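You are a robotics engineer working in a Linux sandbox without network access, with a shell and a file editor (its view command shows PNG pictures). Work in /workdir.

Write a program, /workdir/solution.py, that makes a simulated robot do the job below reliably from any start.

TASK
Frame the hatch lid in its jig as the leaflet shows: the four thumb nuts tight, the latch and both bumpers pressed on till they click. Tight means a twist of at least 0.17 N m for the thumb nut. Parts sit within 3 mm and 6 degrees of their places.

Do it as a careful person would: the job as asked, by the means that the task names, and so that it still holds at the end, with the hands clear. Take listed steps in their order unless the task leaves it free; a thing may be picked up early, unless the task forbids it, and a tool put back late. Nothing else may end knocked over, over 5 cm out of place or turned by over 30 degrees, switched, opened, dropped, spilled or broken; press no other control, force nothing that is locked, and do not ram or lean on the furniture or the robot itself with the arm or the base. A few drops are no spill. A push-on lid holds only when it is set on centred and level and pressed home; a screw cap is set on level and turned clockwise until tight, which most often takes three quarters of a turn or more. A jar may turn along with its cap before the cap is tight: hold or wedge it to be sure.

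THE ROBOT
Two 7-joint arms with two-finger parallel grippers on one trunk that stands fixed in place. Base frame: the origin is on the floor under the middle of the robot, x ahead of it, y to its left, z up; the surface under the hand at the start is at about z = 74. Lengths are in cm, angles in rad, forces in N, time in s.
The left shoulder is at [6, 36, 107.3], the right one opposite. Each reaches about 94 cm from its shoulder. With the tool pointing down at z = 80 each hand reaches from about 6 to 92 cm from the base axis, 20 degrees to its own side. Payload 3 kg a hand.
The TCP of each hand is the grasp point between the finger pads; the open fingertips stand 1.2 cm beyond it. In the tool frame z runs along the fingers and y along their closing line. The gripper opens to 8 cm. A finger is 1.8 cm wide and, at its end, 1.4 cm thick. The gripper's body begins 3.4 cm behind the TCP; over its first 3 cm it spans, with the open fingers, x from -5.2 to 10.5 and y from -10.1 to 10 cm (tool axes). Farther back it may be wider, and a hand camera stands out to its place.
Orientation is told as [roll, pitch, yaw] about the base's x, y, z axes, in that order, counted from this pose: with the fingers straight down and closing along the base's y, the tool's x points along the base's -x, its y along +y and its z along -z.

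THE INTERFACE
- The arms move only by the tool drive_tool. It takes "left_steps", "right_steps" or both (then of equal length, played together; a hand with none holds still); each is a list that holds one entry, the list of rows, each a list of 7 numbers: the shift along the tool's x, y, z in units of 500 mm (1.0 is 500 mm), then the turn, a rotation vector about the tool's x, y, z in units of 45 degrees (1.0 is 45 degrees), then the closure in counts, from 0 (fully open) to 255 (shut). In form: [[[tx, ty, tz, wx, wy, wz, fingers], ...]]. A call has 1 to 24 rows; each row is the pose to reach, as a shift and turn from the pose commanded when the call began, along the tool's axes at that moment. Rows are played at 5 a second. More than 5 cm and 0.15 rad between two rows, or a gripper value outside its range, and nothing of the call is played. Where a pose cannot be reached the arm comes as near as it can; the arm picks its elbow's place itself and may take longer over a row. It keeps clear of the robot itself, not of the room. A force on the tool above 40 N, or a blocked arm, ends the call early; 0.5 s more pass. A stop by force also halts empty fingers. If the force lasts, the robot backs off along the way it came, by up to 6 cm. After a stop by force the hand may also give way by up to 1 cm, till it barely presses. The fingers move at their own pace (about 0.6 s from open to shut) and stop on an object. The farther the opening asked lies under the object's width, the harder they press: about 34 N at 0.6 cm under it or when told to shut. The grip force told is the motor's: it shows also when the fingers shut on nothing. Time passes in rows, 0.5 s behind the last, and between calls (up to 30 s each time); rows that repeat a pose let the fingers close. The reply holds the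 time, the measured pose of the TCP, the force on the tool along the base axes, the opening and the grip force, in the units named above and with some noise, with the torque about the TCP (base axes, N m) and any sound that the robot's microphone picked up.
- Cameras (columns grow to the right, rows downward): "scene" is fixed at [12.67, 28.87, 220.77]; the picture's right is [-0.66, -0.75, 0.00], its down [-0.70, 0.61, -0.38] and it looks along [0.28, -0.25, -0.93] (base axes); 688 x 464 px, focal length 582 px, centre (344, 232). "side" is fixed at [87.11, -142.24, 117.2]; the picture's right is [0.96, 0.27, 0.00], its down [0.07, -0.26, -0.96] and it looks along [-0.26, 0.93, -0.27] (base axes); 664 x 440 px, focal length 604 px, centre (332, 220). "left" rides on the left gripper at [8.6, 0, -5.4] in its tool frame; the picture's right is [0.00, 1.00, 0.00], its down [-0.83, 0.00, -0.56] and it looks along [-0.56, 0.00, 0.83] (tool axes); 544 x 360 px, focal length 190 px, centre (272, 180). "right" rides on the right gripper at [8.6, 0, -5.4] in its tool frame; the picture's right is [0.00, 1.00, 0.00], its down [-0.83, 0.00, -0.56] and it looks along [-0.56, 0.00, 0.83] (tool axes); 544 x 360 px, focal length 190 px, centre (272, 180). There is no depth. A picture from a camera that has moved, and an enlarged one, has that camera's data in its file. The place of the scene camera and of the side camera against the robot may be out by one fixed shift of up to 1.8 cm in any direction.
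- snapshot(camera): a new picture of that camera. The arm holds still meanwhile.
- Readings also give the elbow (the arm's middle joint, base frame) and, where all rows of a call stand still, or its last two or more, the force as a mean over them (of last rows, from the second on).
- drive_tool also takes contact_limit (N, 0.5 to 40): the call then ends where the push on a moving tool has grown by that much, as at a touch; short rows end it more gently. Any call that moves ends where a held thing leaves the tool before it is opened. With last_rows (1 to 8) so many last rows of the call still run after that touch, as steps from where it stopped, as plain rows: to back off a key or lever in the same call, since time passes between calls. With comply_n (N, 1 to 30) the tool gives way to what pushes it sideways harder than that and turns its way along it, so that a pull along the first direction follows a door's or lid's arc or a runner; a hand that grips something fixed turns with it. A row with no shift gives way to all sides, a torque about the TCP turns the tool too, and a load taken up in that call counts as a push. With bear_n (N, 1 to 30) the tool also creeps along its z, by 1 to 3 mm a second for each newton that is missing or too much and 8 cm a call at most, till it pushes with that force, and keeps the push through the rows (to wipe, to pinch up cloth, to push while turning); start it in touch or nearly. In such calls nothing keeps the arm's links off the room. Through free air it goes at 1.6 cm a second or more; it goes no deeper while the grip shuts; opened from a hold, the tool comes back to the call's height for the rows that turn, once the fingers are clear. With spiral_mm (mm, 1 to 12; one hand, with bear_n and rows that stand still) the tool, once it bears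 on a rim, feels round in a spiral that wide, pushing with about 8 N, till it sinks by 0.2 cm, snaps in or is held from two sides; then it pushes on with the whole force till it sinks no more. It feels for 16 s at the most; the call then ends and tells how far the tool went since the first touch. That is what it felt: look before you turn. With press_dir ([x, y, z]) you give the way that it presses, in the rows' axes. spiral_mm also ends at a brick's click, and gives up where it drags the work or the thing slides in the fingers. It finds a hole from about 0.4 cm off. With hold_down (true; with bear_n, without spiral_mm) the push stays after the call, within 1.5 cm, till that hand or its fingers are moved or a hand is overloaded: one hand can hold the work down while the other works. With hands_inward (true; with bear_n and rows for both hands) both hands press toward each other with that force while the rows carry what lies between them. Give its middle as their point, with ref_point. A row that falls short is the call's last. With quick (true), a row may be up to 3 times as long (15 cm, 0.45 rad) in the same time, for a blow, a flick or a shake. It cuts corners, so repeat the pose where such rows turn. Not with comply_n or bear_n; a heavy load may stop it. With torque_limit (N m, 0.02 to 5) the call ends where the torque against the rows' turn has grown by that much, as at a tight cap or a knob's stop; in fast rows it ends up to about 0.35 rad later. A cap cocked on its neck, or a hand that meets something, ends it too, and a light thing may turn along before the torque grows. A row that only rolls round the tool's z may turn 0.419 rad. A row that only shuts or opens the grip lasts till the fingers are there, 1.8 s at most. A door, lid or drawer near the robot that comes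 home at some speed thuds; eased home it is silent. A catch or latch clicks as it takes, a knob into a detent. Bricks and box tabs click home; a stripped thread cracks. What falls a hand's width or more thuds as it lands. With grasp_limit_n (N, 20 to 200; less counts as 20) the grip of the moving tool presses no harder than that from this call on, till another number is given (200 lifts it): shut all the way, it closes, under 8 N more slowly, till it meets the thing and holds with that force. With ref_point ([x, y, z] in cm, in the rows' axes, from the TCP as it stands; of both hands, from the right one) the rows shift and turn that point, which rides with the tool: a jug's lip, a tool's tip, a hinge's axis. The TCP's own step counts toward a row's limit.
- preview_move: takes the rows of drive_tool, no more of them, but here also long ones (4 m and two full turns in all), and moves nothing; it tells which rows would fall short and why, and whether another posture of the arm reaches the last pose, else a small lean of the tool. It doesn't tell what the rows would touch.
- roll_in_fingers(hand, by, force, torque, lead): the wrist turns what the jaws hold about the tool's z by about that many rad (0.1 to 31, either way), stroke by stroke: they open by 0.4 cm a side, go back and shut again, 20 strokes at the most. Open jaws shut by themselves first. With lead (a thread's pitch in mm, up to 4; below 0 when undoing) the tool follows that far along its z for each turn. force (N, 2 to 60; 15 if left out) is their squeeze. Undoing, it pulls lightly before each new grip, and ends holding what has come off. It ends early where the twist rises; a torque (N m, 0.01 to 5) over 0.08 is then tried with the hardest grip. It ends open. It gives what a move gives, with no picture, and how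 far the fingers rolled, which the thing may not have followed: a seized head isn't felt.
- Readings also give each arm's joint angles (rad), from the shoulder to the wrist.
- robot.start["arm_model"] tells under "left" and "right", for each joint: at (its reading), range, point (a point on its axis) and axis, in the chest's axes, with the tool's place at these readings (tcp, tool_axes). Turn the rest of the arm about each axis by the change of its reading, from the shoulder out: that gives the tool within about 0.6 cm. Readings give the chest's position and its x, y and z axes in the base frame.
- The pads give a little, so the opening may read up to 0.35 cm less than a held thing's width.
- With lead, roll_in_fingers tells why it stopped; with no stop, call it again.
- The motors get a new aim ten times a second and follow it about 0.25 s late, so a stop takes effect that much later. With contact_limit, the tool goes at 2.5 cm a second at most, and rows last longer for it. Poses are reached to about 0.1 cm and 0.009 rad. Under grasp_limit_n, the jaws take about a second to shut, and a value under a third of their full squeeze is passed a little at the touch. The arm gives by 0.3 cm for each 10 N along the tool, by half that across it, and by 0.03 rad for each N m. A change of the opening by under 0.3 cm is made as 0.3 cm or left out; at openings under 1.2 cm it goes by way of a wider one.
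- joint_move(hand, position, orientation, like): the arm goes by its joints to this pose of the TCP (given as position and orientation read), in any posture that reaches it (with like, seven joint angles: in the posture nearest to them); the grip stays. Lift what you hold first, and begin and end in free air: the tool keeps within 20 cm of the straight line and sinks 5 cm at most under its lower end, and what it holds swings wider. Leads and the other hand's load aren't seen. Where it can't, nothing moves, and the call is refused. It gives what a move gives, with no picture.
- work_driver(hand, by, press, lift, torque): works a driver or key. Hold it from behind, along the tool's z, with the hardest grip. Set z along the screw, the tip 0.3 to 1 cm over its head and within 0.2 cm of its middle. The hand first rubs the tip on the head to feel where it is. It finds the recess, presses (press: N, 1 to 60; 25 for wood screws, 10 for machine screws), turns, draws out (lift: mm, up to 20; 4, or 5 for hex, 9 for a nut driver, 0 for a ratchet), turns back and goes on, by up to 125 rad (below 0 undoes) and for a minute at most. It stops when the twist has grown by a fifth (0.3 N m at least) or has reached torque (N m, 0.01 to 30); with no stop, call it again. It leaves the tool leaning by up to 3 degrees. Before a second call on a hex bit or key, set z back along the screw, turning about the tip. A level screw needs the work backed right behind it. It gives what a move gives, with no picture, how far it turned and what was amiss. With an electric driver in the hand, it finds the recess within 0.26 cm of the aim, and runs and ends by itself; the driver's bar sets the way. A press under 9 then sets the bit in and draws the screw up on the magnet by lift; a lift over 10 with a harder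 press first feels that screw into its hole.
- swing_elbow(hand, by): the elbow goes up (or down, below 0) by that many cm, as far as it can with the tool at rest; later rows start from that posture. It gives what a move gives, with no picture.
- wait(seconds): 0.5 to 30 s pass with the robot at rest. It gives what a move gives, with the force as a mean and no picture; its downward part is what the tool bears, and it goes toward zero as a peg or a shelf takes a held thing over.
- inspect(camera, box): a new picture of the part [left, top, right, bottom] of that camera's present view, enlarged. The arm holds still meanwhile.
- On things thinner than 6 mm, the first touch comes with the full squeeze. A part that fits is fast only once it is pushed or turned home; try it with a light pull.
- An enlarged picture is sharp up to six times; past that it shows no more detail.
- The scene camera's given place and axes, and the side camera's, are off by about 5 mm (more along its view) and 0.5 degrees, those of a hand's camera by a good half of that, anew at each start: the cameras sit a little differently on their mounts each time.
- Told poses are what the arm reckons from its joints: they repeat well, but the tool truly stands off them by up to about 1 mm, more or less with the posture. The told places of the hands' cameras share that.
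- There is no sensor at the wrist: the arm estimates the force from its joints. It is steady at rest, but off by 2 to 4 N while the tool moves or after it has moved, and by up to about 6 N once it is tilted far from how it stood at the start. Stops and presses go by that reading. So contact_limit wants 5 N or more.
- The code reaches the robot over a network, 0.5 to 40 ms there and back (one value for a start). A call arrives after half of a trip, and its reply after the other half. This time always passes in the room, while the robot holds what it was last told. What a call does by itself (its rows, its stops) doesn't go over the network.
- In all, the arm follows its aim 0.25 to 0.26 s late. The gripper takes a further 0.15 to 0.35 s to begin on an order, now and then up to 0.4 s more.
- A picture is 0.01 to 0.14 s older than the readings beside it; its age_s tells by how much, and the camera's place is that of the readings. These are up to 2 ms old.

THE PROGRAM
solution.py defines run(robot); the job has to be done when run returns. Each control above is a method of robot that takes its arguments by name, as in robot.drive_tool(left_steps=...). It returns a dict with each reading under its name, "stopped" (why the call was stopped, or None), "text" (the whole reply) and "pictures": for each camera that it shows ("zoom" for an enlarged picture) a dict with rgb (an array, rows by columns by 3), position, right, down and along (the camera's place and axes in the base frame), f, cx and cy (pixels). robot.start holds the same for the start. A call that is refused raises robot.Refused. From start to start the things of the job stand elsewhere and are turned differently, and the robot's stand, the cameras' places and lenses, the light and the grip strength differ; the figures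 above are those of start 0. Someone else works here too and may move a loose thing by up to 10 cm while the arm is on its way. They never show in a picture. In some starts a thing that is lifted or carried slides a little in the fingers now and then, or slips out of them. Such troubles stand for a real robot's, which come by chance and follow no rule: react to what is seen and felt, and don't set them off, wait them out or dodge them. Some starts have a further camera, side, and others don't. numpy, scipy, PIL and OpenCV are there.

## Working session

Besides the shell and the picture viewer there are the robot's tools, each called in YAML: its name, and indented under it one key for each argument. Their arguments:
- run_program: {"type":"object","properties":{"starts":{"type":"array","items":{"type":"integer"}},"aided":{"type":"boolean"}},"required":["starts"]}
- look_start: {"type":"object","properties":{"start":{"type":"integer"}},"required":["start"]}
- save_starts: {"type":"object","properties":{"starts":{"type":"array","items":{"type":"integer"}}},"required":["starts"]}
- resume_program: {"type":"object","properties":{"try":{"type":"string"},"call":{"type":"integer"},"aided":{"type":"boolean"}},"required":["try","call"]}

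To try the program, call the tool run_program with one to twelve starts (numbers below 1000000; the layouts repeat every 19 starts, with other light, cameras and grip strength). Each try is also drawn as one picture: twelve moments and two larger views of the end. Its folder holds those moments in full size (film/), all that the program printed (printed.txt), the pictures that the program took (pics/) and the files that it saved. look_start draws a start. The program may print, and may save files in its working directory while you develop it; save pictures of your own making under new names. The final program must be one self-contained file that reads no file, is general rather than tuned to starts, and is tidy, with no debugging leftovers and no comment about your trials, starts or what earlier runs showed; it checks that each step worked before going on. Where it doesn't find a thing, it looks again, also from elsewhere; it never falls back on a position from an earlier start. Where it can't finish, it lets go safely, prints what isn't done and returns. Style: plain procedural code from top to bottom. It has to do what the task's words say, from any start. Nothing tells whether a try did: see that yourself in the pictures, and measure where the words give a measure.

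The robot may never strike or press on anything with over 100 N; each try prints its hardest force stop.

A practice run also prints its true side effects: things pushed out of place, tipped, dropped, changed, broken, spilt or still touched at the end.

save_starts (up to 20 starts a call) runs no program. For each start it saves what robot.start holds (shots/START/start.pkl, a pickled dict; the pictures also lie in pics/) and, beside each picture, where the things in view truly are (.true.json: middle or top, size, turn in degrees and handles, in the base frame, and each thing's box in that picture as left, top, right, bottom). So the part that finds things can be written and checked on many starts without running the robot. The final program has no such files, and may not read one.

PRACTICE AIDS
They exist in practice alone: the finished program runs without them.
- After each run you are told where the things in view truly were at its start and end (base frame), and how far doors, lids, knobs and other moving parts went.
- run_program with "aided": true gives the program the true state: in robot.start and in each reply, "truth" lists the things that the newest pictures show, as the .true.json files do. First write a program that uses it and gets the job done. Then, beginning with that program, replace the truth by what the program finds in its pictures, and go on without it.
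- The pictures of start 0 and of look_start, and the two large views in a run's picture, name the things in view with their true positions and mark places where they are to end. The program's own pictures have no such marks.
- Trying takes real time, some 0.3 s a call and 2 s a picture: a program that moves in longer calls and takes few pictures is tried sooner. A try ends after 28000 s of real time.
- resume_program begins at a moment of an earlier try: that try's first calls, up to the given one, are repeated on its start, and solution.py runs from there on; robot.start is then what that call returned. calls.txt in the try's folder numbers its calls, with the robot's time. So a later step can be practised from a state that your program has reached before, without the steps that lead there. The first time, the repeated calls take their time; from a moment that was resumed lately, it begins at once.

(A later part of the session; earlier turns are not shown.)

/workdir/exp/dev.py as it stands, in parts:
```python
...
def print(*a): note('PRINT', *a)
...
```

```bash
cd /workdir; cat src/65_hunt.py; cat src/25_shapes.py | sed -n 1,177p
```

```text
# ------------------------------------------------------------------ finding a part that has gone astray

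RANGE = 12       # how far from its last place a part is looked for
LAYER = 0.4      # height of a layer of the room that is searched
WAYS = 8         # directions of edges that are told apart
# The turns about its x and y at which a part that has fallen over comes to lie.
FALLEN = {"nut": [(0, 0.9), (0, PI / 2), (0, PI)], "bumper": [(0, 0.8), (0, PI / 2), (0, PI)],
          "hinge": [(0, -0.5), (0, 0.5), (0, 1.15), (0, PI / 2)],
          "latch": [(PI / 2, 0), (-PI / 2, 0), (0, PI / 2), (0, -1.1), (0, PI)]}


def look_round(place):
    """Sights of a place from three sides; a sight is the views from one of them."""
    maps, choices = height_maps(), []
    for hand in HANDS:
        poses = np.array([within_reach(hand, aimed_at(hand, place, turn, pitch, 23))
                          for pitch in (0.3, 0) for turn in (0, 0.8, -0.8, 1.5, -1.5, 2.1, -2.1)])
        poses = poses[np.isfinite(effort(hand, raised(poses, -2), 8, maps))]
        choices.append((len(poses) - 0.1 * length(place - state["shoulder"][hand]), hand, poses))
    _, hand, poses = max(choices, key=lambda choice: choice[0])
    if len(poses) < 2:
        raise Trouble("no hand gets round the place")
    eyes = (poses @ state["mount"][hand])[:, :3, 3]
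    spans = np.linalg.norm(eyes[:, None] - eyes, axis=2)
    first, second = np.unravel_index(spans.argmax(), spans.shape)
    sights = []
    for index in (first, np.minimum(spans[first], spans[second]).argmax(), second):
        choose_opening(hand, 8)
        travel(hand, poses[index])
        sights.append(views_of(hand, place + grid(-15, 15, -15, 15, 0, 3), 2.2))
    return sights


def edge_room(sights, middle, half, top):
    """For each direction, layer over the table and cell round the middle: how well the sights agree on an edge there."""
    fine, plane = CELL / 3, state["table"] + 2
    ticks, room = np.arange(-half, half + 1) * CELL, 0
    heights = state["table"] + np.arange(20) * LAYER
    for views in sights:
        eye, corner = views[0]["camera"][:3, 3], middle - ticks[-1] - 3
        tone, seen = laid_flat(views, np.ravel([corner, 2 * middle - corner], "F"), plane, fine)
        along_x, along_y = np.gradient(tone[..., :3], axis=(0, 1))
        likely = []
        for turn in np.arange(WAYS) * PI / WAYS:
            c, s = np.cos(turn), np.sin(turn)
            step = np.linalg.norm(c * along_y - s * along_x, axis=2) - np.linalg.norm(c * along_x + s * along_y, axis=2)
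            step = np.maximum(step, 0) ** 2
            step = np.where(ndimage.minimum_filter(seen, 5), step / (step + 0.025 ** 2), 0.2)
            likely.append(cv2.GaussianBlur(cv2.dilate(np.float32(step), np.ones((5, 5))), (0, 0), 1.5))
        spread = ((eye[2] - plane) / (eye[2] - heights))[:, None]
        i, j = (np.rint((eye[k] + (middle[k] + ticks - eye[k]) * spread - corner[k]) / fine).astype(int).clip(0, seen.shape[k] - 1)
                for k in (0, 1))
        room = room + np.sqrt(np.array(likely))[:, i[:, :, None], j[:, None]] / len(sights)
    under = top[cells(np.dstack(np.meshgrid(middle[0] + ticks, middle[1] + ticks, indexing="ij")))]
    return np.float32(room ** 2 * (heights[:, None, None] > under + 0.1))


def attitudes(kind):
    """The tilts in which a part may have come to lie, each with the headings that tell it apart."""
    size = np.ptp(SHAPES[kind]["face"], axis=0)
    yaws = np.arange(0, 2 * PI / (SYMMETRY.get(kind) or 1), min(0.7 / size.max(), 0.25))
    for fallen in ((0, 0), *FALLEN.get(kind, ())):
        ticks = np.arange(-2, 3, 2) if any(fallen) else np.arange(-3, 4)
        for pitch, roll in itertools.product(*(ticks * min(0.2, 1 / side) if side > 3 else [0] for side in size)):
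            lying = on_ground(kind, nudge((0, 0, 0, roll, pitch, 0)) @ nudge((0, 0, 0, *fallen, 0)))
            yield lying, yaws[:1] if kind in ROUND and fallen[1] in (0, PI) else yaws


def likely_poses(kind, sights, middle, top):
    """The poses round the middle at which the kind's edges, as seen from above, are found best."""
    shape, corners, reach, above = ROUGH[kind], corners_of(kind), int(RANGE / CELL), np.array([0, 0, 100])
    margin = int(np.linalg.norm(corners, axis=1).max() / CELL) + 6
    room, guesses = edge_room(sights, middle, reach + margin, top), []
    stride = 1 if kind in ROUND else 2
    for lying, yaws in attitudes(kind):
        points, along = outline_points(shape, apply(inverse(lying), above))
        points, along = apply(lying, points), along @ lying[:3, :3].T
        keep = np.flatnonzero(~hidden(points, above, [(shape, lying)]) & (np.abs(along[:, 2]) < 0.7))
        keep = keep[::1 + len(keep) // 60]
        layers = np.rint(points[keep, 2] / LAYER).astype(int).clip(0, 11)
        for yaw in yaws:
            ways = np.rint((np.arctan2(along[keep, 1], along[keep, 0]) + yaw) / PI * WAYS).astype(int) % WAYS
            places = np.rint(apply(frame(yaw=yaw), points[keep])[:, :2] / CELL).astype(int) + margin
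            score = sum(room[way, k:k + 9, i:i + 2 * reach:stride, j:j + 2 * reach:stride]
                        for way, k, (i, j) in zip(ways, layers, places))
            k, i, j = np.unravel_index(score.argmax(), score.shape)
            pose = frame(*middle + (stride * np.array([i, j]) - reach) * CELL, state["table"] + k * LAYER, yaw) @ lying
            guesses.append((score[k, i, j] / len(keep), pose))
    kept, (most, spacing) = [], (36, 0.5) if kind in ROUND else (24, 1.2)
    for _, pose in sorted(guesses, key=lambda guess: -guess[0])[:400]:
        if len(kept) < most and all(np.abs(apply(pose - other, corners)).max() > spacing for other in kept):
            kept.append(pose)
    return kept


def give_of(kind):
    """The turns about a part's three axes that move its ends by about 0.3 cm."""
    return 0.6 / np.maximum(np.ptp(SHAPES[kind]["face"], axis=0)[[1, 0, 0]], 2) * (1, 1, kind not in ROUND)


def seen_at(shape, pose, sights, turns, things):
    """The share of the shape's edges that the sights show at the pose, and their number."""
    fits = [fit(shape, pose, views, (0.12, 0.12, 0.12, 0, 0, 0), (0.05, 0.05, 0.05, *turns / 10), things) for views in sights]
    total = sum(count for _, _, count in fits)
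    return sum(share * count for _, share, count in fits) / (total + 20), total


def fit_lying(kind, pose, sights, things):
    """Fits a part near the pose, with all its freedom; gives the pose and the share of its edges that were found."""
    turns = give_of(kind)
    for search in ((0.35, 0.35, 0.35, 0, 0, turns[2]), (0.15, 0.15, 0.15, turns[0], turns[1], 0)):
        pose = fit(ROUGH[kind], pose, sum(sights, []), search, (1, 1, 1, *turns), things)[0]
    if kind in TUBES:
        roll = np.rint(np.arctan2(pose[2, 1], pose[2, 2]) / (PI / 2)) * PI / 2
        pose = pose @ nudge((0, 0, TUBE / 2, -roll, 0, 0)) @ frame(z=-TUBE / 2)
    return pose, seen_at(ROUGH[kind], pose, sights, turns, things)[0]


def holes_aside(kind, pose, sights):
    """Whether a tube lies with its holes to the side, so that no spots show along its top."""
    contrasts = [0.0]
    for view, (x, _) in itertools.product(sum(sights, []), SHAPES[kind]["holes"]):
        points = apply(pose, grid(x - 0.9, x + 0.9, 0, 0, TUBE, 0.08))
        pixel = project(view, points)[0].astype(int)
        inside = (pixel >= 0).all() and (pixel < view["rgb"].shape[1::-1]).all()
        if inside and not hidden(points, view["camera"][:3, 3], view["hand"]).any():
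            tone = tones(view)[pixel[:, 1], pixel[:, 0]]
            contrasts.append(np.linalg.norm(tone - np.median(tone, axis=0), axis=1).max())
    return np.mean(contrasts) < 0.4


def credit(kind, pose, maps):
    """How far a pose is to be believed: not if it is buried, less if it floats or leans, and more on the open table."""
    points = apply(pose, np.r_[ROUGH[kind]["points"], corners_of(kind)])
    over = [points[:, 2] - top[cells(points)] for top in maps]
    thin = (SHAPES[kind]["face_z"] == PLATE) & (maps[1][cells(points)] < state["lid"][2, 3] + 0.05)
    if np.mean(over[1] + 0.3 * thin > 0.15) < 0.25 or maps[0][cells(points)].max() > state["table"] + 6:
        return 0.0
    feet, middle = np.float32(points[over[1] < 0.3, :2]), points[:, :2].mean(0)
    floats = not len(feet) or cv2.pointPolygonTest(cv2.convexHull(feet), tuple(middle), True) < -0.5
    if floats or np.mean(over[0] < -0.3) > 0.15 or at_the_brink(points):
        return 0.7
    in_the_open = maps[2][cells(points)].max() < state["table"] + 0.05
    return (1.2 if in_the_open else 1.0) * (0.9 if kind not in FALLEN and tilt(pose) > 0.12 else 1.0)


def best_lying(part, sights, guesses):
    """The pose near the part's last one that fits the sights best, and how well."""
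    kind, maps, fits = part["kind"], height_maps(part), []
    guesses = [part["pose"], *guesses, *likely_poses(kind, sights, part["pose"][:2, 3], maps[0])]
    middle = frame(*SHAPES[kind]["points"].mean(0))
    for number in range(len(guesses) + 30):
        if number < len(guesses):
            guess = guesses[number]
        elif 0.25 < fits[0][1] < 0.7:    # the best fits so far are shaken up, in case a better one lies near
            guess = fits[number % 3][0] @ middle @ nudge(DICE.normal(0, (0.2, 0.2, 0.2, *give_of(kind)))) @ inverse(middle)
        else:
            break
        pose, share = fit_lying(kind, guess, sights, standing(part))
        fits = sorted([*fits, (pose, share * credit(kind, pose, maps))], key=lambda found: -found[1])
    return fits[0]


def has_gone(part, sights):
    """Whether the sights show the place of a loose part, but not the part."""
    share, count = seen_at(ROUGH[part["kind"]], part["pose"], sights, give_of(part["kind"]), standing(part))
    return share < 0.42 and count > len(ROUGH[part["kind"]]["points"])


def identify(part, sights):
    """Brings what is known of the part and of its neighbours up to date; tells whether the part was found."""
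    kind, (x, y) = part["kind"], part["pose"][:2, 3]
    state["parts"] = [other for other in state["parts"] if other is not part]
    gone = [other for other in state["parts"] if "slot" not in other and has_gone(other, sights)]
    state["lost_at"].update({other["kind"]: other["pose"][:3, 3] for other in gone})
    others = state["parts"] = [other for other in state["parts"] if all(other is not lost for lost in gone)]
    area = (x - 18, x + 18, y - 18, y + 18)
    flat = find_parts(max(sights, key=lambda views: views[0]["camera"][2, 3]), area)
    note_parts([other for other in flat if other["kind"] != kind and other["share"] > 0.62])
    pose, share = best_lying(part, sights, [pose for views in sights for _, _, pose in flat_guesses(views, area, [kind])[:4]])
    state["parts"], found = others, share > (0.56 if kind in TUBES else 0.45 if kind == "latch" else 0.5)
    if found:
        part.update(share=max(share, 0.55), aside=kind in TUBES and holes_aside(kind, pose, sights), pose=pose)
        part.pop("merit", None)
        for floor in (state["table"], state["lid"][2, 3]):
            if np.abs(apply(pose, holes_of(kind))[:, 2] - floor).max() < 0.35 and tilt(pose) < 0.15:
                part["pose"] = frame(*pose[:2, 3], floor, heading(pose))
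        state["parts"].append(part)
    note_parts([other for other in flat if other["share"] > 0.55])
    return found


def hunt(part):
    """Looks for a part round its last place, however it lies there; forgets it if it isn't found."""
    return identify(part, look_round(np.r_[part["pose"][:2, 3], state["table"] + 1]))


def search(kind):
    """Goes over the whole table for a part that is missing, beginning where it was lost."""
    lid, known = state["lid"][:3, 3], len(loose(kind))
    first = state["lost_at"].pop(kind, lid)
    places = np.r_[[first], lid + grid(-17, 17, -58, 46, 0, 18)] + DICE.uniform(-3, 3, 3) * (1, 1, 0)
    for x, y, _ in places[np.argsort(np.linalg.norm(places - first, axis=1))]:
        try:
            hunt(dict(kind=kind, pose=frame(x, y, state["table"])))
        except Trouble as trouble:
            print(trouble)
        if len(loose(kind)) > known:
            return
    raise Trouble(f"the missing {kind} was not found")

# ------------------------------------------------------------------ the parts and the lid
# A part's frame has its origin on its underside, at its middle or its corner hole.
# Some parts also have a "rough" model, which fits them however they have fallen.

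TUBE = 1.27      # side of the square tube
PLATE = 0.25     # thickness of the hinge strip and the gussets
HOLE = 0.31      # radius of the drilled holes
LID_TOP = 0.9    # height of the lid's sheet over the table
CORNER_HOLES = [(0, 0), (3.6, 0), (0, 3.6)]


def tube_shape(size, hole_at):
    shape, outline = new_shape(), rectangle(-size / 2, size / 2, -TUBE / 2, TUBE / 2)
    add_prism(shape, outline, 0, TUBE)
    add_outline(shape, outline, TUBE)
    add_outline(shape, outline, 0, 0.5)
    for x, y in outline:
        add_line(shape, (x, y, 0), (x, y, TUBE))
    rough = dict(shape)
    for x in (-hole_at, hole_at):
        add_ring(shape, x, 0, TUBE, HOLE)
    return dict(shape, face=outline, face_z=TUBE, holes=[(-hole_at, 0), (hole_at, 0)], rough=rough)


def bracket_shape():
    shape, k, end = new_shape(), TUBE / 2, 6.0 - TUBE / 2
    outline = [(-k, -k), (end, -k), (end, k), (k, k), (k, end), (-k, end)]
    add_prism(shape, rectangle(-k, end, -k, k), 0, TUBE)
    add_prism(shape, rectangle(-k, k, -k, end), 0, TUBE)
    add_outline(shape, outline, TUBE)
    add_outline(shape, outline, 0, 0.5)
    for x, y in CORNER_HOLES:
        add_ring(shape, x, y, TUBE, HOLE)
    for x, y in outline:
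        add_line(shape, (x, y, 0), (x, y, TUBE))
    return dict(shape, face=outline, face_z=TUBE, holes=CORNER_HOLES)


def plate_shape(outline, holes, tab, tab_foot, tab_top):
    """A drilled plate with an upright tab: a gusset or the hinge."""
    shape = new_shape()
    add_prism(shape, outline, 0, PLATE)
    add_outline(shape, outline, PLATE, 0.3)
    for x, y in holes:
        add_ring(shape, x, y, PLATE, HOLE)
    add_prism(shape, tab, 0, tab_top)
    add_outline(shape, tab, tab_top, 0.4)
    for x, y in tab:
        add_line(shape, (x, y, tab_foot), (x, y, tab_top))
    return dict(shape, face=outline, face_z=PLATE, holes=holes)


def gusset_shape():
    tab = [((out - along) / 2 ** 0.5, (out + along) / 2 ** 0.5) for out, along in rectangle(4.05, 4.25, -2.5, 2.5)]
    outline = [(-0.8, -0.8), (5.8, -0.8), (5.8, 0.2), (0.2, 5.8), (-0.8, 5.8)]
    return plate_shape(outline, CORNER_HOLES, tab, PLATE, 1.3)


def hinge_shape():
    holes = [(0, y) for y in (-12.9, -9.3, 9.3, 12.9)]
    shape = plate_shape(rectangle(-0.9, 0.9, -13.8, 13.8), holes, rectangle(0.95, 1.15, -8, 8), 0.6, 2.6)
    add_prism(shape, rectangle(0.8, 1.3, -8, 8), 0, 0.55)
    rough = dict(shape)
    add_outline(rough, shape["face"], 0, 0.3)
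    return dict(shape, rough=rough)


def circle(radius):
    return [(radius * np.cos(t), radius * np.sin(t)) for t in np.arange(16) * PI / 8]


def nut_shape():
    shape = new_shape()
    add_post(shape, 0, 0, 0, 1.0, 0.6, 0.6)
    add_post(shape, 0, 0, 1.0, 1.66, 1.24, 1.24)
    for z, radius, count in ((0, HOLE, 20), (0, 0.6, 20), (1.0, 1.24, 24), (1.77, 1.11, 40), (1.77, HOLE, 24)):
        add_ring(shape, 0, 0, z, radius, count)
    return dict(shape, face=circle(1.2), face_z=1.77, holes=[(0, 0)])


def bumper_shape():
    shape = new_shape()
    for z0, z1, r0, r1 in ((0, 0.73, 0.845, 0.845), (0.73, 1.23, 0.845, 0.8), (1.23, 1.44, 0.8, 0.61)):
        add_post(shape, 0, 0, z0, z1, r0, r1)
    for z, radius, count in ((0, 0.845, 40), (0.73, 0.845, 20), (1.44, 0.61, 24)):
        add_ring(shape, 0, 0, z, radius, count)
    return dict(shape, face=circle(0.88), face_z=0.7, holes=[(0, 0)])


def latch_shape():
    shape, base, cover = new_shape(), rectangle(-1.7, 1.7, -2, 2), rectangle(-1.63, 1.63, -1.93, 1.93)
    plate, tongue = rectangle(-0.6, 1.0, -1.1, 1.1), rectangle(-3.57, -1.75, -0.67, 0.67)
    for outline, z0, z1 in ((base, 0, 0.75), (cover, 0.75, 2.68), (plate, 2.68, 2.8), (tongue, 1.5, 2.24)):
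        add_prism(shape, outline, z0, z1)
    for outline, z, step in ((base, 0, 0.2), (cover, 2.69, 0.4), (plate, 2.8, 0.12), (tongue, 2.24, 0.3)):
        add_outline(shape, outline, z, step)
    for x, y in base:
        add_line(shape, (x, y, 0), (x, y, 0.75), 0.2)
    rough = dict(shape)
    add_outline(rough, base, 0.75)
    add_outline(rough, tongue, 1.5)
    for x, y in cover:
        add_line(rough, (x, y, 0.9), (x, y, 2.5), 0.3)
    face = [(1.7, -2), (1.7, 2), (-1.7, 2), (-1.7, 0.7), (-3.6, 0.7), (-3.6, -0.7), (-1.7, -0.7), (-1.7, -2)]
    return dict(shape, face=face, face_z=2.0, holes=[(0, -1.1), (0, 1.1)], rough=rough)


def lid_shape():
    """The sheet with its pins; x points to the hinge side, and z counts from the sheet's top."""
    shape, outline = new_shape(), rectangle(-9.89, 9.89, -13.89, 13.89)
    add_prism(shape, outline, -LID_TOP, 0)
    add_outline(shape, outline, 0, 0.3)
    pins = [(-5.8, y, 0.8) for y in (-1.1, 1.1)]
    for a, b in itertools.product((-1, 1), repeat=2):
        pins += [(8.9 * a, 12.9 * b, 2.58), (8.9 * a, 9.3 * b, 1.8), (5.3 * a, 12.9 * b, 1.8),
                 (8.9 * a, 5.0 * b, 2.0 if a < 0 else 1.15), (2.0 * a, 12.9 * b, 1.15), (6.0 * a, 4.5 * b, 1.15)]
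    for x, y, top in pins:
        radius, tip = (0.295, 0.2) if top > 2.5 else (0.255, 0.122)
        add_post(shape, x, y, 0, top - 0.19, radius, radius)
        add_post(shape, x, y, top - 0.19, top, radius, tip)
        add_ring(shape, x, y, top, tip, 8)
        add_ring(shape, x, y, 0, radius, 10)
    return dict(shape, face=outline, face_z=0.0, pins=np.array(pins))


def jig_shape():
    """The wooden blocks round the lid's corners, in the lid's frame."""
    shape = new_shape()
    for a, b in itertools.product((-1, 1), repeat=2):
        add_prism(shape, rectangle(9.9 * a, 11.5 * a, 9.0 * b, 15.5 * b), -LID_TOP, 0.1)
        add_prism(shape, rectangle(5.0 * a, 11.5 * a, 13.9 * b, 15.5 * b), -LID_TOP, 0.1)
    return shape


def leaflet_shape():
    """The leaflet on its easel; the origin is the middle of its foot, and it leans back along x."""
    shape, back, half, top = new_shape(), 15.5, 21.4, 27.3
    add_line(shape, (0, -half, 0.2), (0, half, 0.2), 0.5)
    for y in (-half, half):
        add_line(shape, (0, y, 0.2), (back, y, top), 0.3)
    for x in np.arange(0, back, 0.5):
        shape["corners"].append(np.array([(*at, (x + 0.5) * top / back) for at in rectangle(x, back + 3, -half, half)]))
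    return shape


def hand_shape(opening):
    """The fingers and the front of the gripper's body, in the tool's frame."""
    shape = new_shape()
    for side in (-1, 1):
        tip = ((-0.02, 1.25), (1.45, 1.25), (-0.02, -1.0), (2.0, -1.0))
        shank = ((0.2, -0.8), (2.3, -0.2), (0.6, -3.6), (4.0, -3.6))
        for half, section in ((1.0, tip), (1.25, shank)):
            add_solid(shape, [(x, side * (opening / 2 + y), z) for x in (-half, half) for y, z in section])
    add_prism(shape, rectangle(-3, 3, -10, 10), -6, -3.3)
    return shape


LID, JIG, LEAFLET = lid_shape(), jig_shape(), leaflet_shape()
SHAPES = {"bracket": bracket_shape(), "short tube": tube_shape(6.9, 2.0), "long tube": tube_shape(14.9, 5.0),
          "rib": tube_shape(16.2, 6.0), "hinge": hinge_shape(), "gusset": gusset_shape(), "nut": nut_shape(),
          "latch": latch_shape(), "bumper": bumper_shape()}
ROUGH = {kind: shape.get("rough", shape) for kind, shape in SHAPES.items()}
TUBES, ROUND = ("short tube", "long tube", "rib"), ("nut", "bumper")


def corners_of(kind):
    return np.concatenate(SHAPES[kind]["corners"])


def holes_of(kind):
    return np.array([(x, y, 0) for x, y in SHAPES[kind]["holes"]])


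def on_ground(kind, turn):
    """The pose at which a part that is turned so just touches the plane z = 0."""
    return frame(z=-apply(turn, corners_of(kind))[:, 2].min()) @ turn
```

```bash
cd /workdir && cat src/30_fit.py; cat lookat.py; cat t_id.py; cat exp/dev.py; ls runs/033_start126/f046* runs/033_start126/lost*
```

```text
# ------------------------------------------------------------------ fitting a model to pictures

def project(view, points):
    """Pixels and depths of points in a view."""
    local = apply(inverse(view["camera"]), points)
    depth = np.maximum(local[..., 2], 0.1)
    return view["centre"] + view["f"] * local[..., :2] / depth[..., None], depth


def outline_points(shape, eye):
    """The shape's edge points and directions, with the flanks of its posts as seen from eye."""
    points, along = [shape["points"]], [shape["along"]]
    for x, y, z0, z1, r0, r1 in shape["posts"]:
        slope = (r1 - r0) / (z1 - z0)
        lean = (r0 + slope * (eye[2] - z0)) / max(np.hypot(eye[0] - x, eye[1] - y), 0.01)
        count = int(np.clip((z1 - z0) / 0.12, 2, 12))
        share = (np.arange(count) + 0.5)[:, None] / count
        for side in (-1, 1) if abs(lean) < 0.95 else ():
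            turn = np.arctan2(eye[1] - y, eye[0] - x) + side * np.arccos(lean)
            a = np.array([x + r0 * np.cos(turn), y + r0 * np.sin(turn), z0])
            b = np.array([x + r1 * np.cos(turn), y + r1 * np.sin(turn), z1])
            points.append(a + share * (b - a))
            along.append(np.tile((b - a) / length(b - a), (count, 1)))
    return np.concatenate(points), np.concatenate(along)


def hidden(points, eye, things, inset=0.012):
    """Which points lie behind a solid of things, a list of (shape, pose), as seen from eye."""
    out = np.zeros(len(points), bool)
    for shape, pose in things:
        back = inverse(pose)
        start, end = apply(back, points), apply(back, eye)
        for planes in shape["solids"]:
            a = start @ planes[:, :3].T + planes[:, 3] + inset
            b = planes[:, :3] @ end + planes[:, 3] + inset
            cross = a / np.where(np.abs(a - b) < 1e-9, 1e-9, a - b)
            enter = np.where(a > 0, np.where(b > 0, 2.0, cross), 0.0).max(1)
            leave = np.where((a <= 0) & (b > 0), cross, 1.0).min(1)
            out |= enter < leave
    return out


def tones(view):
    """Log brightness and two colour ratios of the picture, lightly smoothed."""
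    if "tones" not in view:
        r, g, b = cv2.split(np.log(cv2.GaussianBlur(view["rgb"].astype(np.float32), (0, 0), 0.8) + 12))
        view["tones"] = cv2.merge([(r + g + b) / 3, 0.9 * (r - b), 0.9 * (g - (r + b) / 2)])
    return view["tones"]


def find_edges(view, shape, pose, reach, things):
    """Looks across each visible edge point for steps in the picture, up to reach cm either way."""
    eye = view["camera"][:3, 3]
    own, along = outline_points(shape, apply(inverse(pose), eye))
    points = apply(pose, own)
    pixel, depth = project(view, points)
    tangent = project(view, apply(pose, own + 0.01 * along))[0] - pixel
    scale = view["f"] / depth
    stretch = np.linalg.norm(tangent, axis=1) + 1e-9
    height, width = view["rgb"].shape[:2]
    keep = np.flatnonzero((pixel > 4).all(1) & (pixel < (width - 4, height - 4)).all(1) & (stretch > 0.002 * scale))
    keep = keep[~hidden(points[keep], eye, [(shape, pose)] + list(things) + view["hand"])]
    if len(keep) < 4:
        return None
    own, points, pixel, scale = own[keep], points[keep], pixel[keep], scale[keep]
    tangent = tangent[keep] / stretch[keep, None]
    normal = np.c_[-tangent[:, 1], tangent[:, 0]]
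    span = int(np.clip(reach * np.median(scale), 5, 70)) + 2
    across = np.arange(-span, span + 1)
    strips = []
    for aside in (-1.5, 0.0, 1.5):
        at = (pixel[:, None] + across[:, None] * normal[:, None] + aside * tangent[:, None] - 0.5).astype(np.float32)
        strips.append(cv2.remap(tones(view), at, None, cv2.INTER_LINEAR, borderMode=cv2.BORDER_REPLICATE))
    mean = sum(strips) / 3
    step = np.linalg.norm(mean[:, 2:] - mean[:, :-2], axis=2) / 2
    askew = np.linalg.norm(strips[2] - strips[0], axis=2)[:, 1:-1] / 3
    before, here, after = step[:, :-2], step[:, 1:-1], step[:, 2:]
    clean = np.maximum(here - askew[:, 1:-1], 0) * ((here >= before) & (here > after))
    offset = across[2:-2] + np.clip(0.5 * (before - after) / np.minimum(before - 2 * here + after, -1e-9), -0.5, 0.5)
    local = apply(inverse(view["camera"]), points)
    gain = scale[:, None] * np.c_[normal, -(normal * local[:, :2]).sum(1) / local[:, 2]]
    gain_own = gain @ view["camera"][:3, :3].T @ pose[:3, :3]
    return dict(strength=clean ** 2 / (clean ** 2 + 0.018 ** 2), offset=offset, scale=scale, pixel=pixel,
                slopes=np.c_[gain_own, np.cross(own, gain_own)])


def best_guess(edges, guesses, blur):
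    """The row of guesses (pose steps) that lays most edge points on steps in the pictures."""
    score = np.zeros(len(guesses))
    for found in edges:
        sigma = max(1.0, blur * np.median(found["scale"]))
        size = found["strength"].shape[1]
        near = np.exp(-0.5 * (np.arange(-int(2.5 * sigma), int(2.5 * sigma) + 1) / sigma) ** 2)
        likely = np.exp(ndimage.grey_dilation(np.log(found["strength"] + 1e-3), structure=np.log(near)[None]))
        likely = np.pad(likely, ((0, 0), (1, 1)))
        rows = np.arange(0, len(likely), 1 + len(likely) // 400)
        column = np.rint(guesses @ found["slopes"][rows].T + size // 2 + 1).astype(int)
        score += likely[rows, np.clip(column, 0, size + 1)].sum(1) * len(likely) / len(rows)
    return guesses[np.argmax(score)]


def match(found, step, blur):
    """For each edge point, the likeliest step in the picture: its offset, its weight and the tolerance."""
    sigma = np.hypot(0.7, blur * found["scale"])
    miss = found["offset"] - (found["slopes"] @ step)[:, None]
    likely = found["strength"] * np.exp(-0.5 * (miss / sigma[:, None]) ** 2)
    pick = np.arange(len(likely)), likely.argmax(1)
    return found["offset"][pick], likely[pick], sigma


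def fit(shape, pose, views, search, free, things=()):
    """Fits a shape to the views; gives its pose, the share of its edges that were found, and their number.

    search: how far the pose may be out along its six ways; free: how far each may give in the fine fit.
    """
    radius = np.linalg.norm(shape["points"], axis=1).mean()
    lever = np.array([1, 1, 1, radius, radius, radius])
    wide, give, total = np.array(search, float) * lever, np.maximum(free, 1e-7), np.zeros(6)
    for stage in range(3):
        reach = max(length(wide), 0.15) * 1.1 if stage == 0 else 0.15
        edges = [found for view in views for found in [find_edges(view, shape, pose, reach, things)] if found]
        if not edges:
            return pose, 0.0, 0
        step, blur = np.zeros(6), 0.04
        if stage == 0 and wide.any():
            blur = max(0.04, (np.prod(2 * wide[wide > 0]) / 3000) ** (1 / np.count_nonzero(wide)) * 0.7)
            ticks = [np.linspace(-w, w, 2 * int(np.ceil(0.7 * w / blur)) + 1) for w in wide]
            step = best_guess(edges, np.array(list(itertools.product(*ticks))) / lever, blur)
            total -= step
        for blur in np.geomspace(blur, 0.015, 5):
            normal, target = np.diag(give ** -2.0), -total / give ** 2
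            for found in edges:
                offset, weight, sigma = match(found, step, blur)
                weighted = found["slopes"].T * (weight / sigma ** 2 / 4)
                normal, target = normal + weighted @ found["slopes"], target + weighted @ offset
            step = np.linalg.solve(normal, target)
        total += step
        pose = pose @ nudge(step)
    weights = np.concatenate([match(found, step, 0.025)[1] for found in edges])
    return pose, float(weights.mean()), len(weights)
# usage: lookat.py RUN:N:x:y[:half] ... -> rows of the three sights, cropped round the place
from t_h2 import *
def crop(sights,at,half=8,size=400,over=None):
    out=[]
    for vs in sights:
        # re-project all views of the sight into one virtual camera that looks at the place
        eye=vs[0]['camera'][:3,3]; z=(at-eye)/length(at-eye); x=np.cross(z,[1,0,0]) ; x/=length(x); y=np.cross(z,x)
        cam=np.eye(4); cam[:3,:3]=np.c_[x,y,z]; cam[:3,3]=eye; f=size/2*length(at-eye)/half
        u,v=np.meshgrid(np.arange(size)+.5-size/2,np.arange(size)+.5-size/2); P=apply(cam,length(at-eye)*np.dstack([u/f,v/f,np.ones_like(u)]))
        im=np.zeros((size,size,3),np.uint8)
        for w in vs:
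            px=(project(w,P)[0]-.5).astype(np.float32); h,wd=w['rgb'].shape[:2]
            ok=(px>=0).all(2)&(px<(wd-1,h-1)).all(2); im[ok]=cv2.remap(w['rgb'],px,None,cv2.INTER_CUBIC)[ok]
        V=dict(rgb=im,f=f,centre=np.array([size/2,size/2]),camera=cam,hand=vs[0]['hand'])
        if over: im=draw(V,over[0],over[1],over[2],k=1)
        out.append(im)
    return np.hstack(out)
if __name__=='__main__':
    rows=[]
    for a in sys.argv[1:]:
        run,n,x,y,*r=a.split(':'); part,sights=case(run,int(n)); over=None
        if len(r)>1: over=(SHAPES[part['kind']],mk(eval(r[1])),standing(part))
        rows.append(crop(sights,np.array([float(x),float(y),state['table']+1]),float(r[0]) if r else 8,over=over))
    im=Image.fromarray(np.vstack(rows)); im.thumbnail((1200,1200)); im.save('/tmp/m.png')
# usage: t_id.py RUN:N ... -> identify() offline
from t_h2 import *
import lookat
_bl=best_lying; R={}
def best_lying2(part,sights,g):
    R['out']=_bl(part,sights,g); R['maps']=height_maps(part); return R['out']
identify.__globals__['best_lying']=best_lying2
for a in sys.argv[1:]:
    run,n=a.split(':'); run=run if '_' in run else '023_start'+run; part,sights=case(run,int(n)); t=time.time()
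    before=[(p['kind'],p6(p['pose'])[:2]) for p in state['parts']]
    ok=identify(part,sights); pose,share=R['out']
    after=[(p['kind'],p6(p['pose'])[:2]) for p in state['parts'] if p is not part]
    diff=lambda A,B:[x for x in A if not any(x[0]==y[0] and length(np.subtract(x[1],y[1]))<.7 for y in B)]
    print(a,part['kind'],'OK' if ok else '--',p6(pose),round(share,2),'cr',credit(part['kind'],pose,R['maps']),'aside' if ok and part.get('aside') else '',*(['gone',diff(before,after)] if diff(before,after) else []),*(['new',diff(after,before)] if diff(after,before) else []),f'{time.time()-t:.0f}s',flush=True)


# ================= development hooks
import pickle, time, sys, traceback, builtins, warnings; warnings.filterwarnings("ignore", "Gimbal")
_T0 = time.time(); _N = [0]; _K = [0]
def note(*a):
    with open('log.txt', 'a') as f: builtins.print(f'[{_N[0]} {time.time()-_T0:.0f}s]', *[np.round(x, 3).tolist() if isinstance(x, (np.ndarray, float, np.floating)) else x for x in a], file=f)
def p6(P): return np.r_[P[:3, 3], Rotation.from_matrix(P[:3, :3]).as_euler('xyz')]
_call = call
def call(control, **a):
    _N[0] += 1
    r = _call(control, **a)
    if 'left_elbow' in r and r['left_elbow'][1] > 43.5: note('ELBOW', r['left_elbow'], r['left_position'])
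    extra = {k: v for k, v in r.items() if not k.startswith(('left', 'right', 'chest', 'stop', 'truth', 'hardest', 'head')) and k not in ('stopped', 'text', 't', 'pictures')}
    if control in ('inspect', 'snapshot'):
        pass
    elif r.get('stopped') or extra or 'bear_n' in a or control not in ('drive_tool', 'swing_elbow'):
        h = a.get('hand') or ('left' if 'left_steps' in a else 'right')
        note('CALL', control, {k: v for k, v in a.items() if 'steps' not in k and k != 'press_dir'}, str(r.get('stopped')).replace('stopped in ', '').replace('the force on the tool changed by as much as was asked', 'CONTACT').split('; the commanded')[0][:110], extra, 't', r['t'], r[h + '_position'], 'F', r[h + '_wrist_force'], 'w', r[h + '_gripper_width'])
    return r
def overlay(view, shape, pose, things=()):
    im = view['rgb'].copy(); e = find_edges(view, shape, pose, 0.15, things)
    if e:
        for p, w in zip(e['pixel'], match(e, np.zeros(6), 0.025)[1]):
            cv2.circle(im, (int((p[0]-.5)*16), int((p[1]-.5)*16)), 12, (0, 255, 0) if w > 0.4 else (255, 0, 0), -1, cv2.LINE_AA, 4)
    return im
_fit = fit
def fit(shape, pose, views, search, free, things=()):
    out = _fit(shape, pose, views, search, free, things); who = sys._getframe(1).f_code.co_name
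    if who == '<listcomp>': who = sys._getframe(2).f_code.co_name
    if who == 'fit_flat': who = sys._getframe(2 if sys._getframe(1).f_code.co_name == 'fit_flat' else 3).f_code.co_name
    if who not in ('find_parts', 'fit_lying', 'reconcile') and views:
        _K[0] += 1; name = f'f{_N[0]:04d}_{_K[0]}_{who}'
        note('fit', name, 'd', between(pose, out[0]), 'q', round(out[1], 2), out[2], len(views))
        ims = [overlay(v, shape, out[0], things) for v in views[:6]]; c = min(len(ims), 2 if len(ims) < 5 else 3)
        ims += [ims[0] * 0] * (-len(ims) % c)
        cv2.imwrite(name + '.jpg', np.vstack([np.hstack(ims[i:i + c]) for i in range(0, len(ims), c)])[..., ::-1])
    return out
import builtins
def print(*a): note('PRINT', *a)
def checkpoint(tag=''):
    pickle.dump({k: v for k, v in state.items() if k not in ('robot',)}, open(f'state{_N[0]:04d}.pkl', 'wb'))
def restore(robot, path):
    state.update(pickle.load(open(path, 'rb')), robot=robot); _N[0] = int(path[-8:-4]); state.setdefault('aim', {h: tool(h) for h in HANDS})
_move = move
def move(hand, *goals, **o):
    r = _move(hand, *goals, **o)
    if sys._getframe(1).f_code.co_name in ('fly','settle','let_go','pick_up','tighten','wind','free_hand') and not r['stopped']: return r
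    note(' move', sys._getframe(1).f_code.co_name, hand[0], 'err', between(goals[-1], tool(hand)), 'F', reading(hand, 'wrist_force'), 'w', width(hand), 'STOP' if r['stopped'] else '')
    return r
_settle = settle
def settle(hand, goal, points, tol):
    n = _N[0]; m = _settle(hand, goal, points, tol)
    if tol < .1: note(' settle', m, _N[0] - n)
    return m
_plan_carry = plan_carry
def plan_carry(parts, slots):
    checkpoint(parts[0]['kind'])
    out = _plan_carry(parts, slots)
    if out:
        part, hand, grip, held, goal, slot = out
        note('PLAN', part['kind'], hand, p6(part['pose'])[[0, 1, 5]].round(1), 'grip', p6(grip).round(2), 'to', p6(goal)[[0, 1, 5]].round(1), slot is not None)
    return out
def _logged(name):
    f = globals()[name]
    def g(part):
        out = f(part)
        if out or name != 'plan_roll': note('PLAN', name, part['kind'], p6(part['pose']).round(2), out and out[0], out and (p6(out[1][0]).round(2), p6(out[1][-1])[:3].round(1)) if name != 'plan_righting' else out and p6(out[1] @ out[2]).round(2))
        return out
    globals()[name] = g
for _n in ('plan_drag', 'plan_roll', 'plan_righting'): _logged(_n)
_best_lying = best_lying
def best_lying(part, sights, guesses):
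    pose, share = _best_lying(part, sights, guesses)
    note('PRINT hunt', part['kind'], p6(part['pose'])[:3].round(1), '->', p6(pose).round(2), round(share, 2))
    return pose, share
_identify = identify
def identify(part, sights):
    pickle.dump((part, [[{k: v for k, v in w.items() if k != 'tones'} for w in s] for s in sights], {k: v for k, v in state.items() if k != 'robot'}), open(f'lost{_N[0]:04d}.pkl', 'wb'))
    before = list(state['parts']); out = _identify(part, sights); tag = lambda ps: [(p['kind'], p6(p['pose'])[:2].round().tolist()) for p in ps]
    far = lambda p, qs: p is not part and not any(q['kind'] == p['kind'] and length(q['pose'][:2, 3] - p['pose'][:2, 3]) < .7 for q in qs)
    gone, new = [p for p in before if far(p, state['parts'])], [p for p in state['parts'] if far(p, before)]
    if gone or new or out and part.get('aside'): note('PRINT', *['aside'] * bool(part.get('aside')), *(['gone', tag(gone)] if gone else []), *(['new', tag(new)] if new else []))
    return out
_survey = survey
def survey(hand):
    _survey(hand)
    if hand == 'right': note('PRINT surveyed', 'wall', state['wall'] - state['lid'][1, 3], {k: [round(p['share'], 2) for p in loose(k)] for k, s in STEPS if len(loose(k)) != len(s)})
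_finish = finish
def finish():
    checkpoint('end'); _finish()
    builtins.print(sum(len(open_slots(s)) for k, s in STEPS), 'left')
runs/033_start126/f0460_939_see_held.jpg
runs/033_start126/f0464_940_see_lid.jpg
runs/033_start126/f0465_941_see_seated.jpg
runs/033_start126/lost0176.pkl
runs/033_start126/lost0225.pkl
runs/033_start126/lost0245.pkl
runs/033_start126/lost0268.pkl
runs/033_start126/lost0482.pkl
runs/033_start126/lost0498.pkl
runs/033_start126/lost0513.pkl
runs/033_start126/lost0533.pkl
runs/033_start126/lost0549.pkl
runs/033_start126/lost0574.pkl
runs/033_start126/lost1098.pkl
runs/033_start126/lost1126.pkl
```

```bash
cd /workdir && python3 - <<'E'
from PIL import Image
import glob
fs=[glob.glob(p)[0] for p in ('runs/033_start126/f0465*see_seated*','runs/033_start117/f0424*see_seated*','runs/033_start118/f0423*see_seated*','runs/033_start113/f0408*see_seated*')]
ims=[Image.open(f) for f in fs]; print([i.size for i in ims])
w,h=ims[0].size
M=Image.new('RGB',(w*2,h*2))
for k,i in enumerate(ims): M.paste(i,((k%2)*w,(k//2)*h))
M.thumbnail((1900,1300)); M.save('/tmp/m.png')
E
python3 lookat.py 033_start126:482:74.9:15:16 033_start117:441:74.9:10:16; cp /tmp/m.png /tmp/m2.png; python3 - <<'E'
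from PIL import Image
import glob
fs=[glob.glob('/workdir/'+p)[0] for p in ('runs/033_start126/f0465*see_seated*','runs/033_start117/f0424*see_seated*','runs/033_start118/f0423*see_seated*','runs/033_start113/f0408*see_seated*')]
ims=[Image.open(f) for f in fs]
w,h=ims[0].size
M=Image.new('RGB',(w*2,h*2))
for k,i in enumerate(ims): M.paste(i,((k%2)*w,(k//2)*h))
M.thumbnail((1900,1300)); M.save('/tmp/m.png')
E
```

```text
[(1088, 720), (1088, 720), (1088, 720), (1088, 720)]
```

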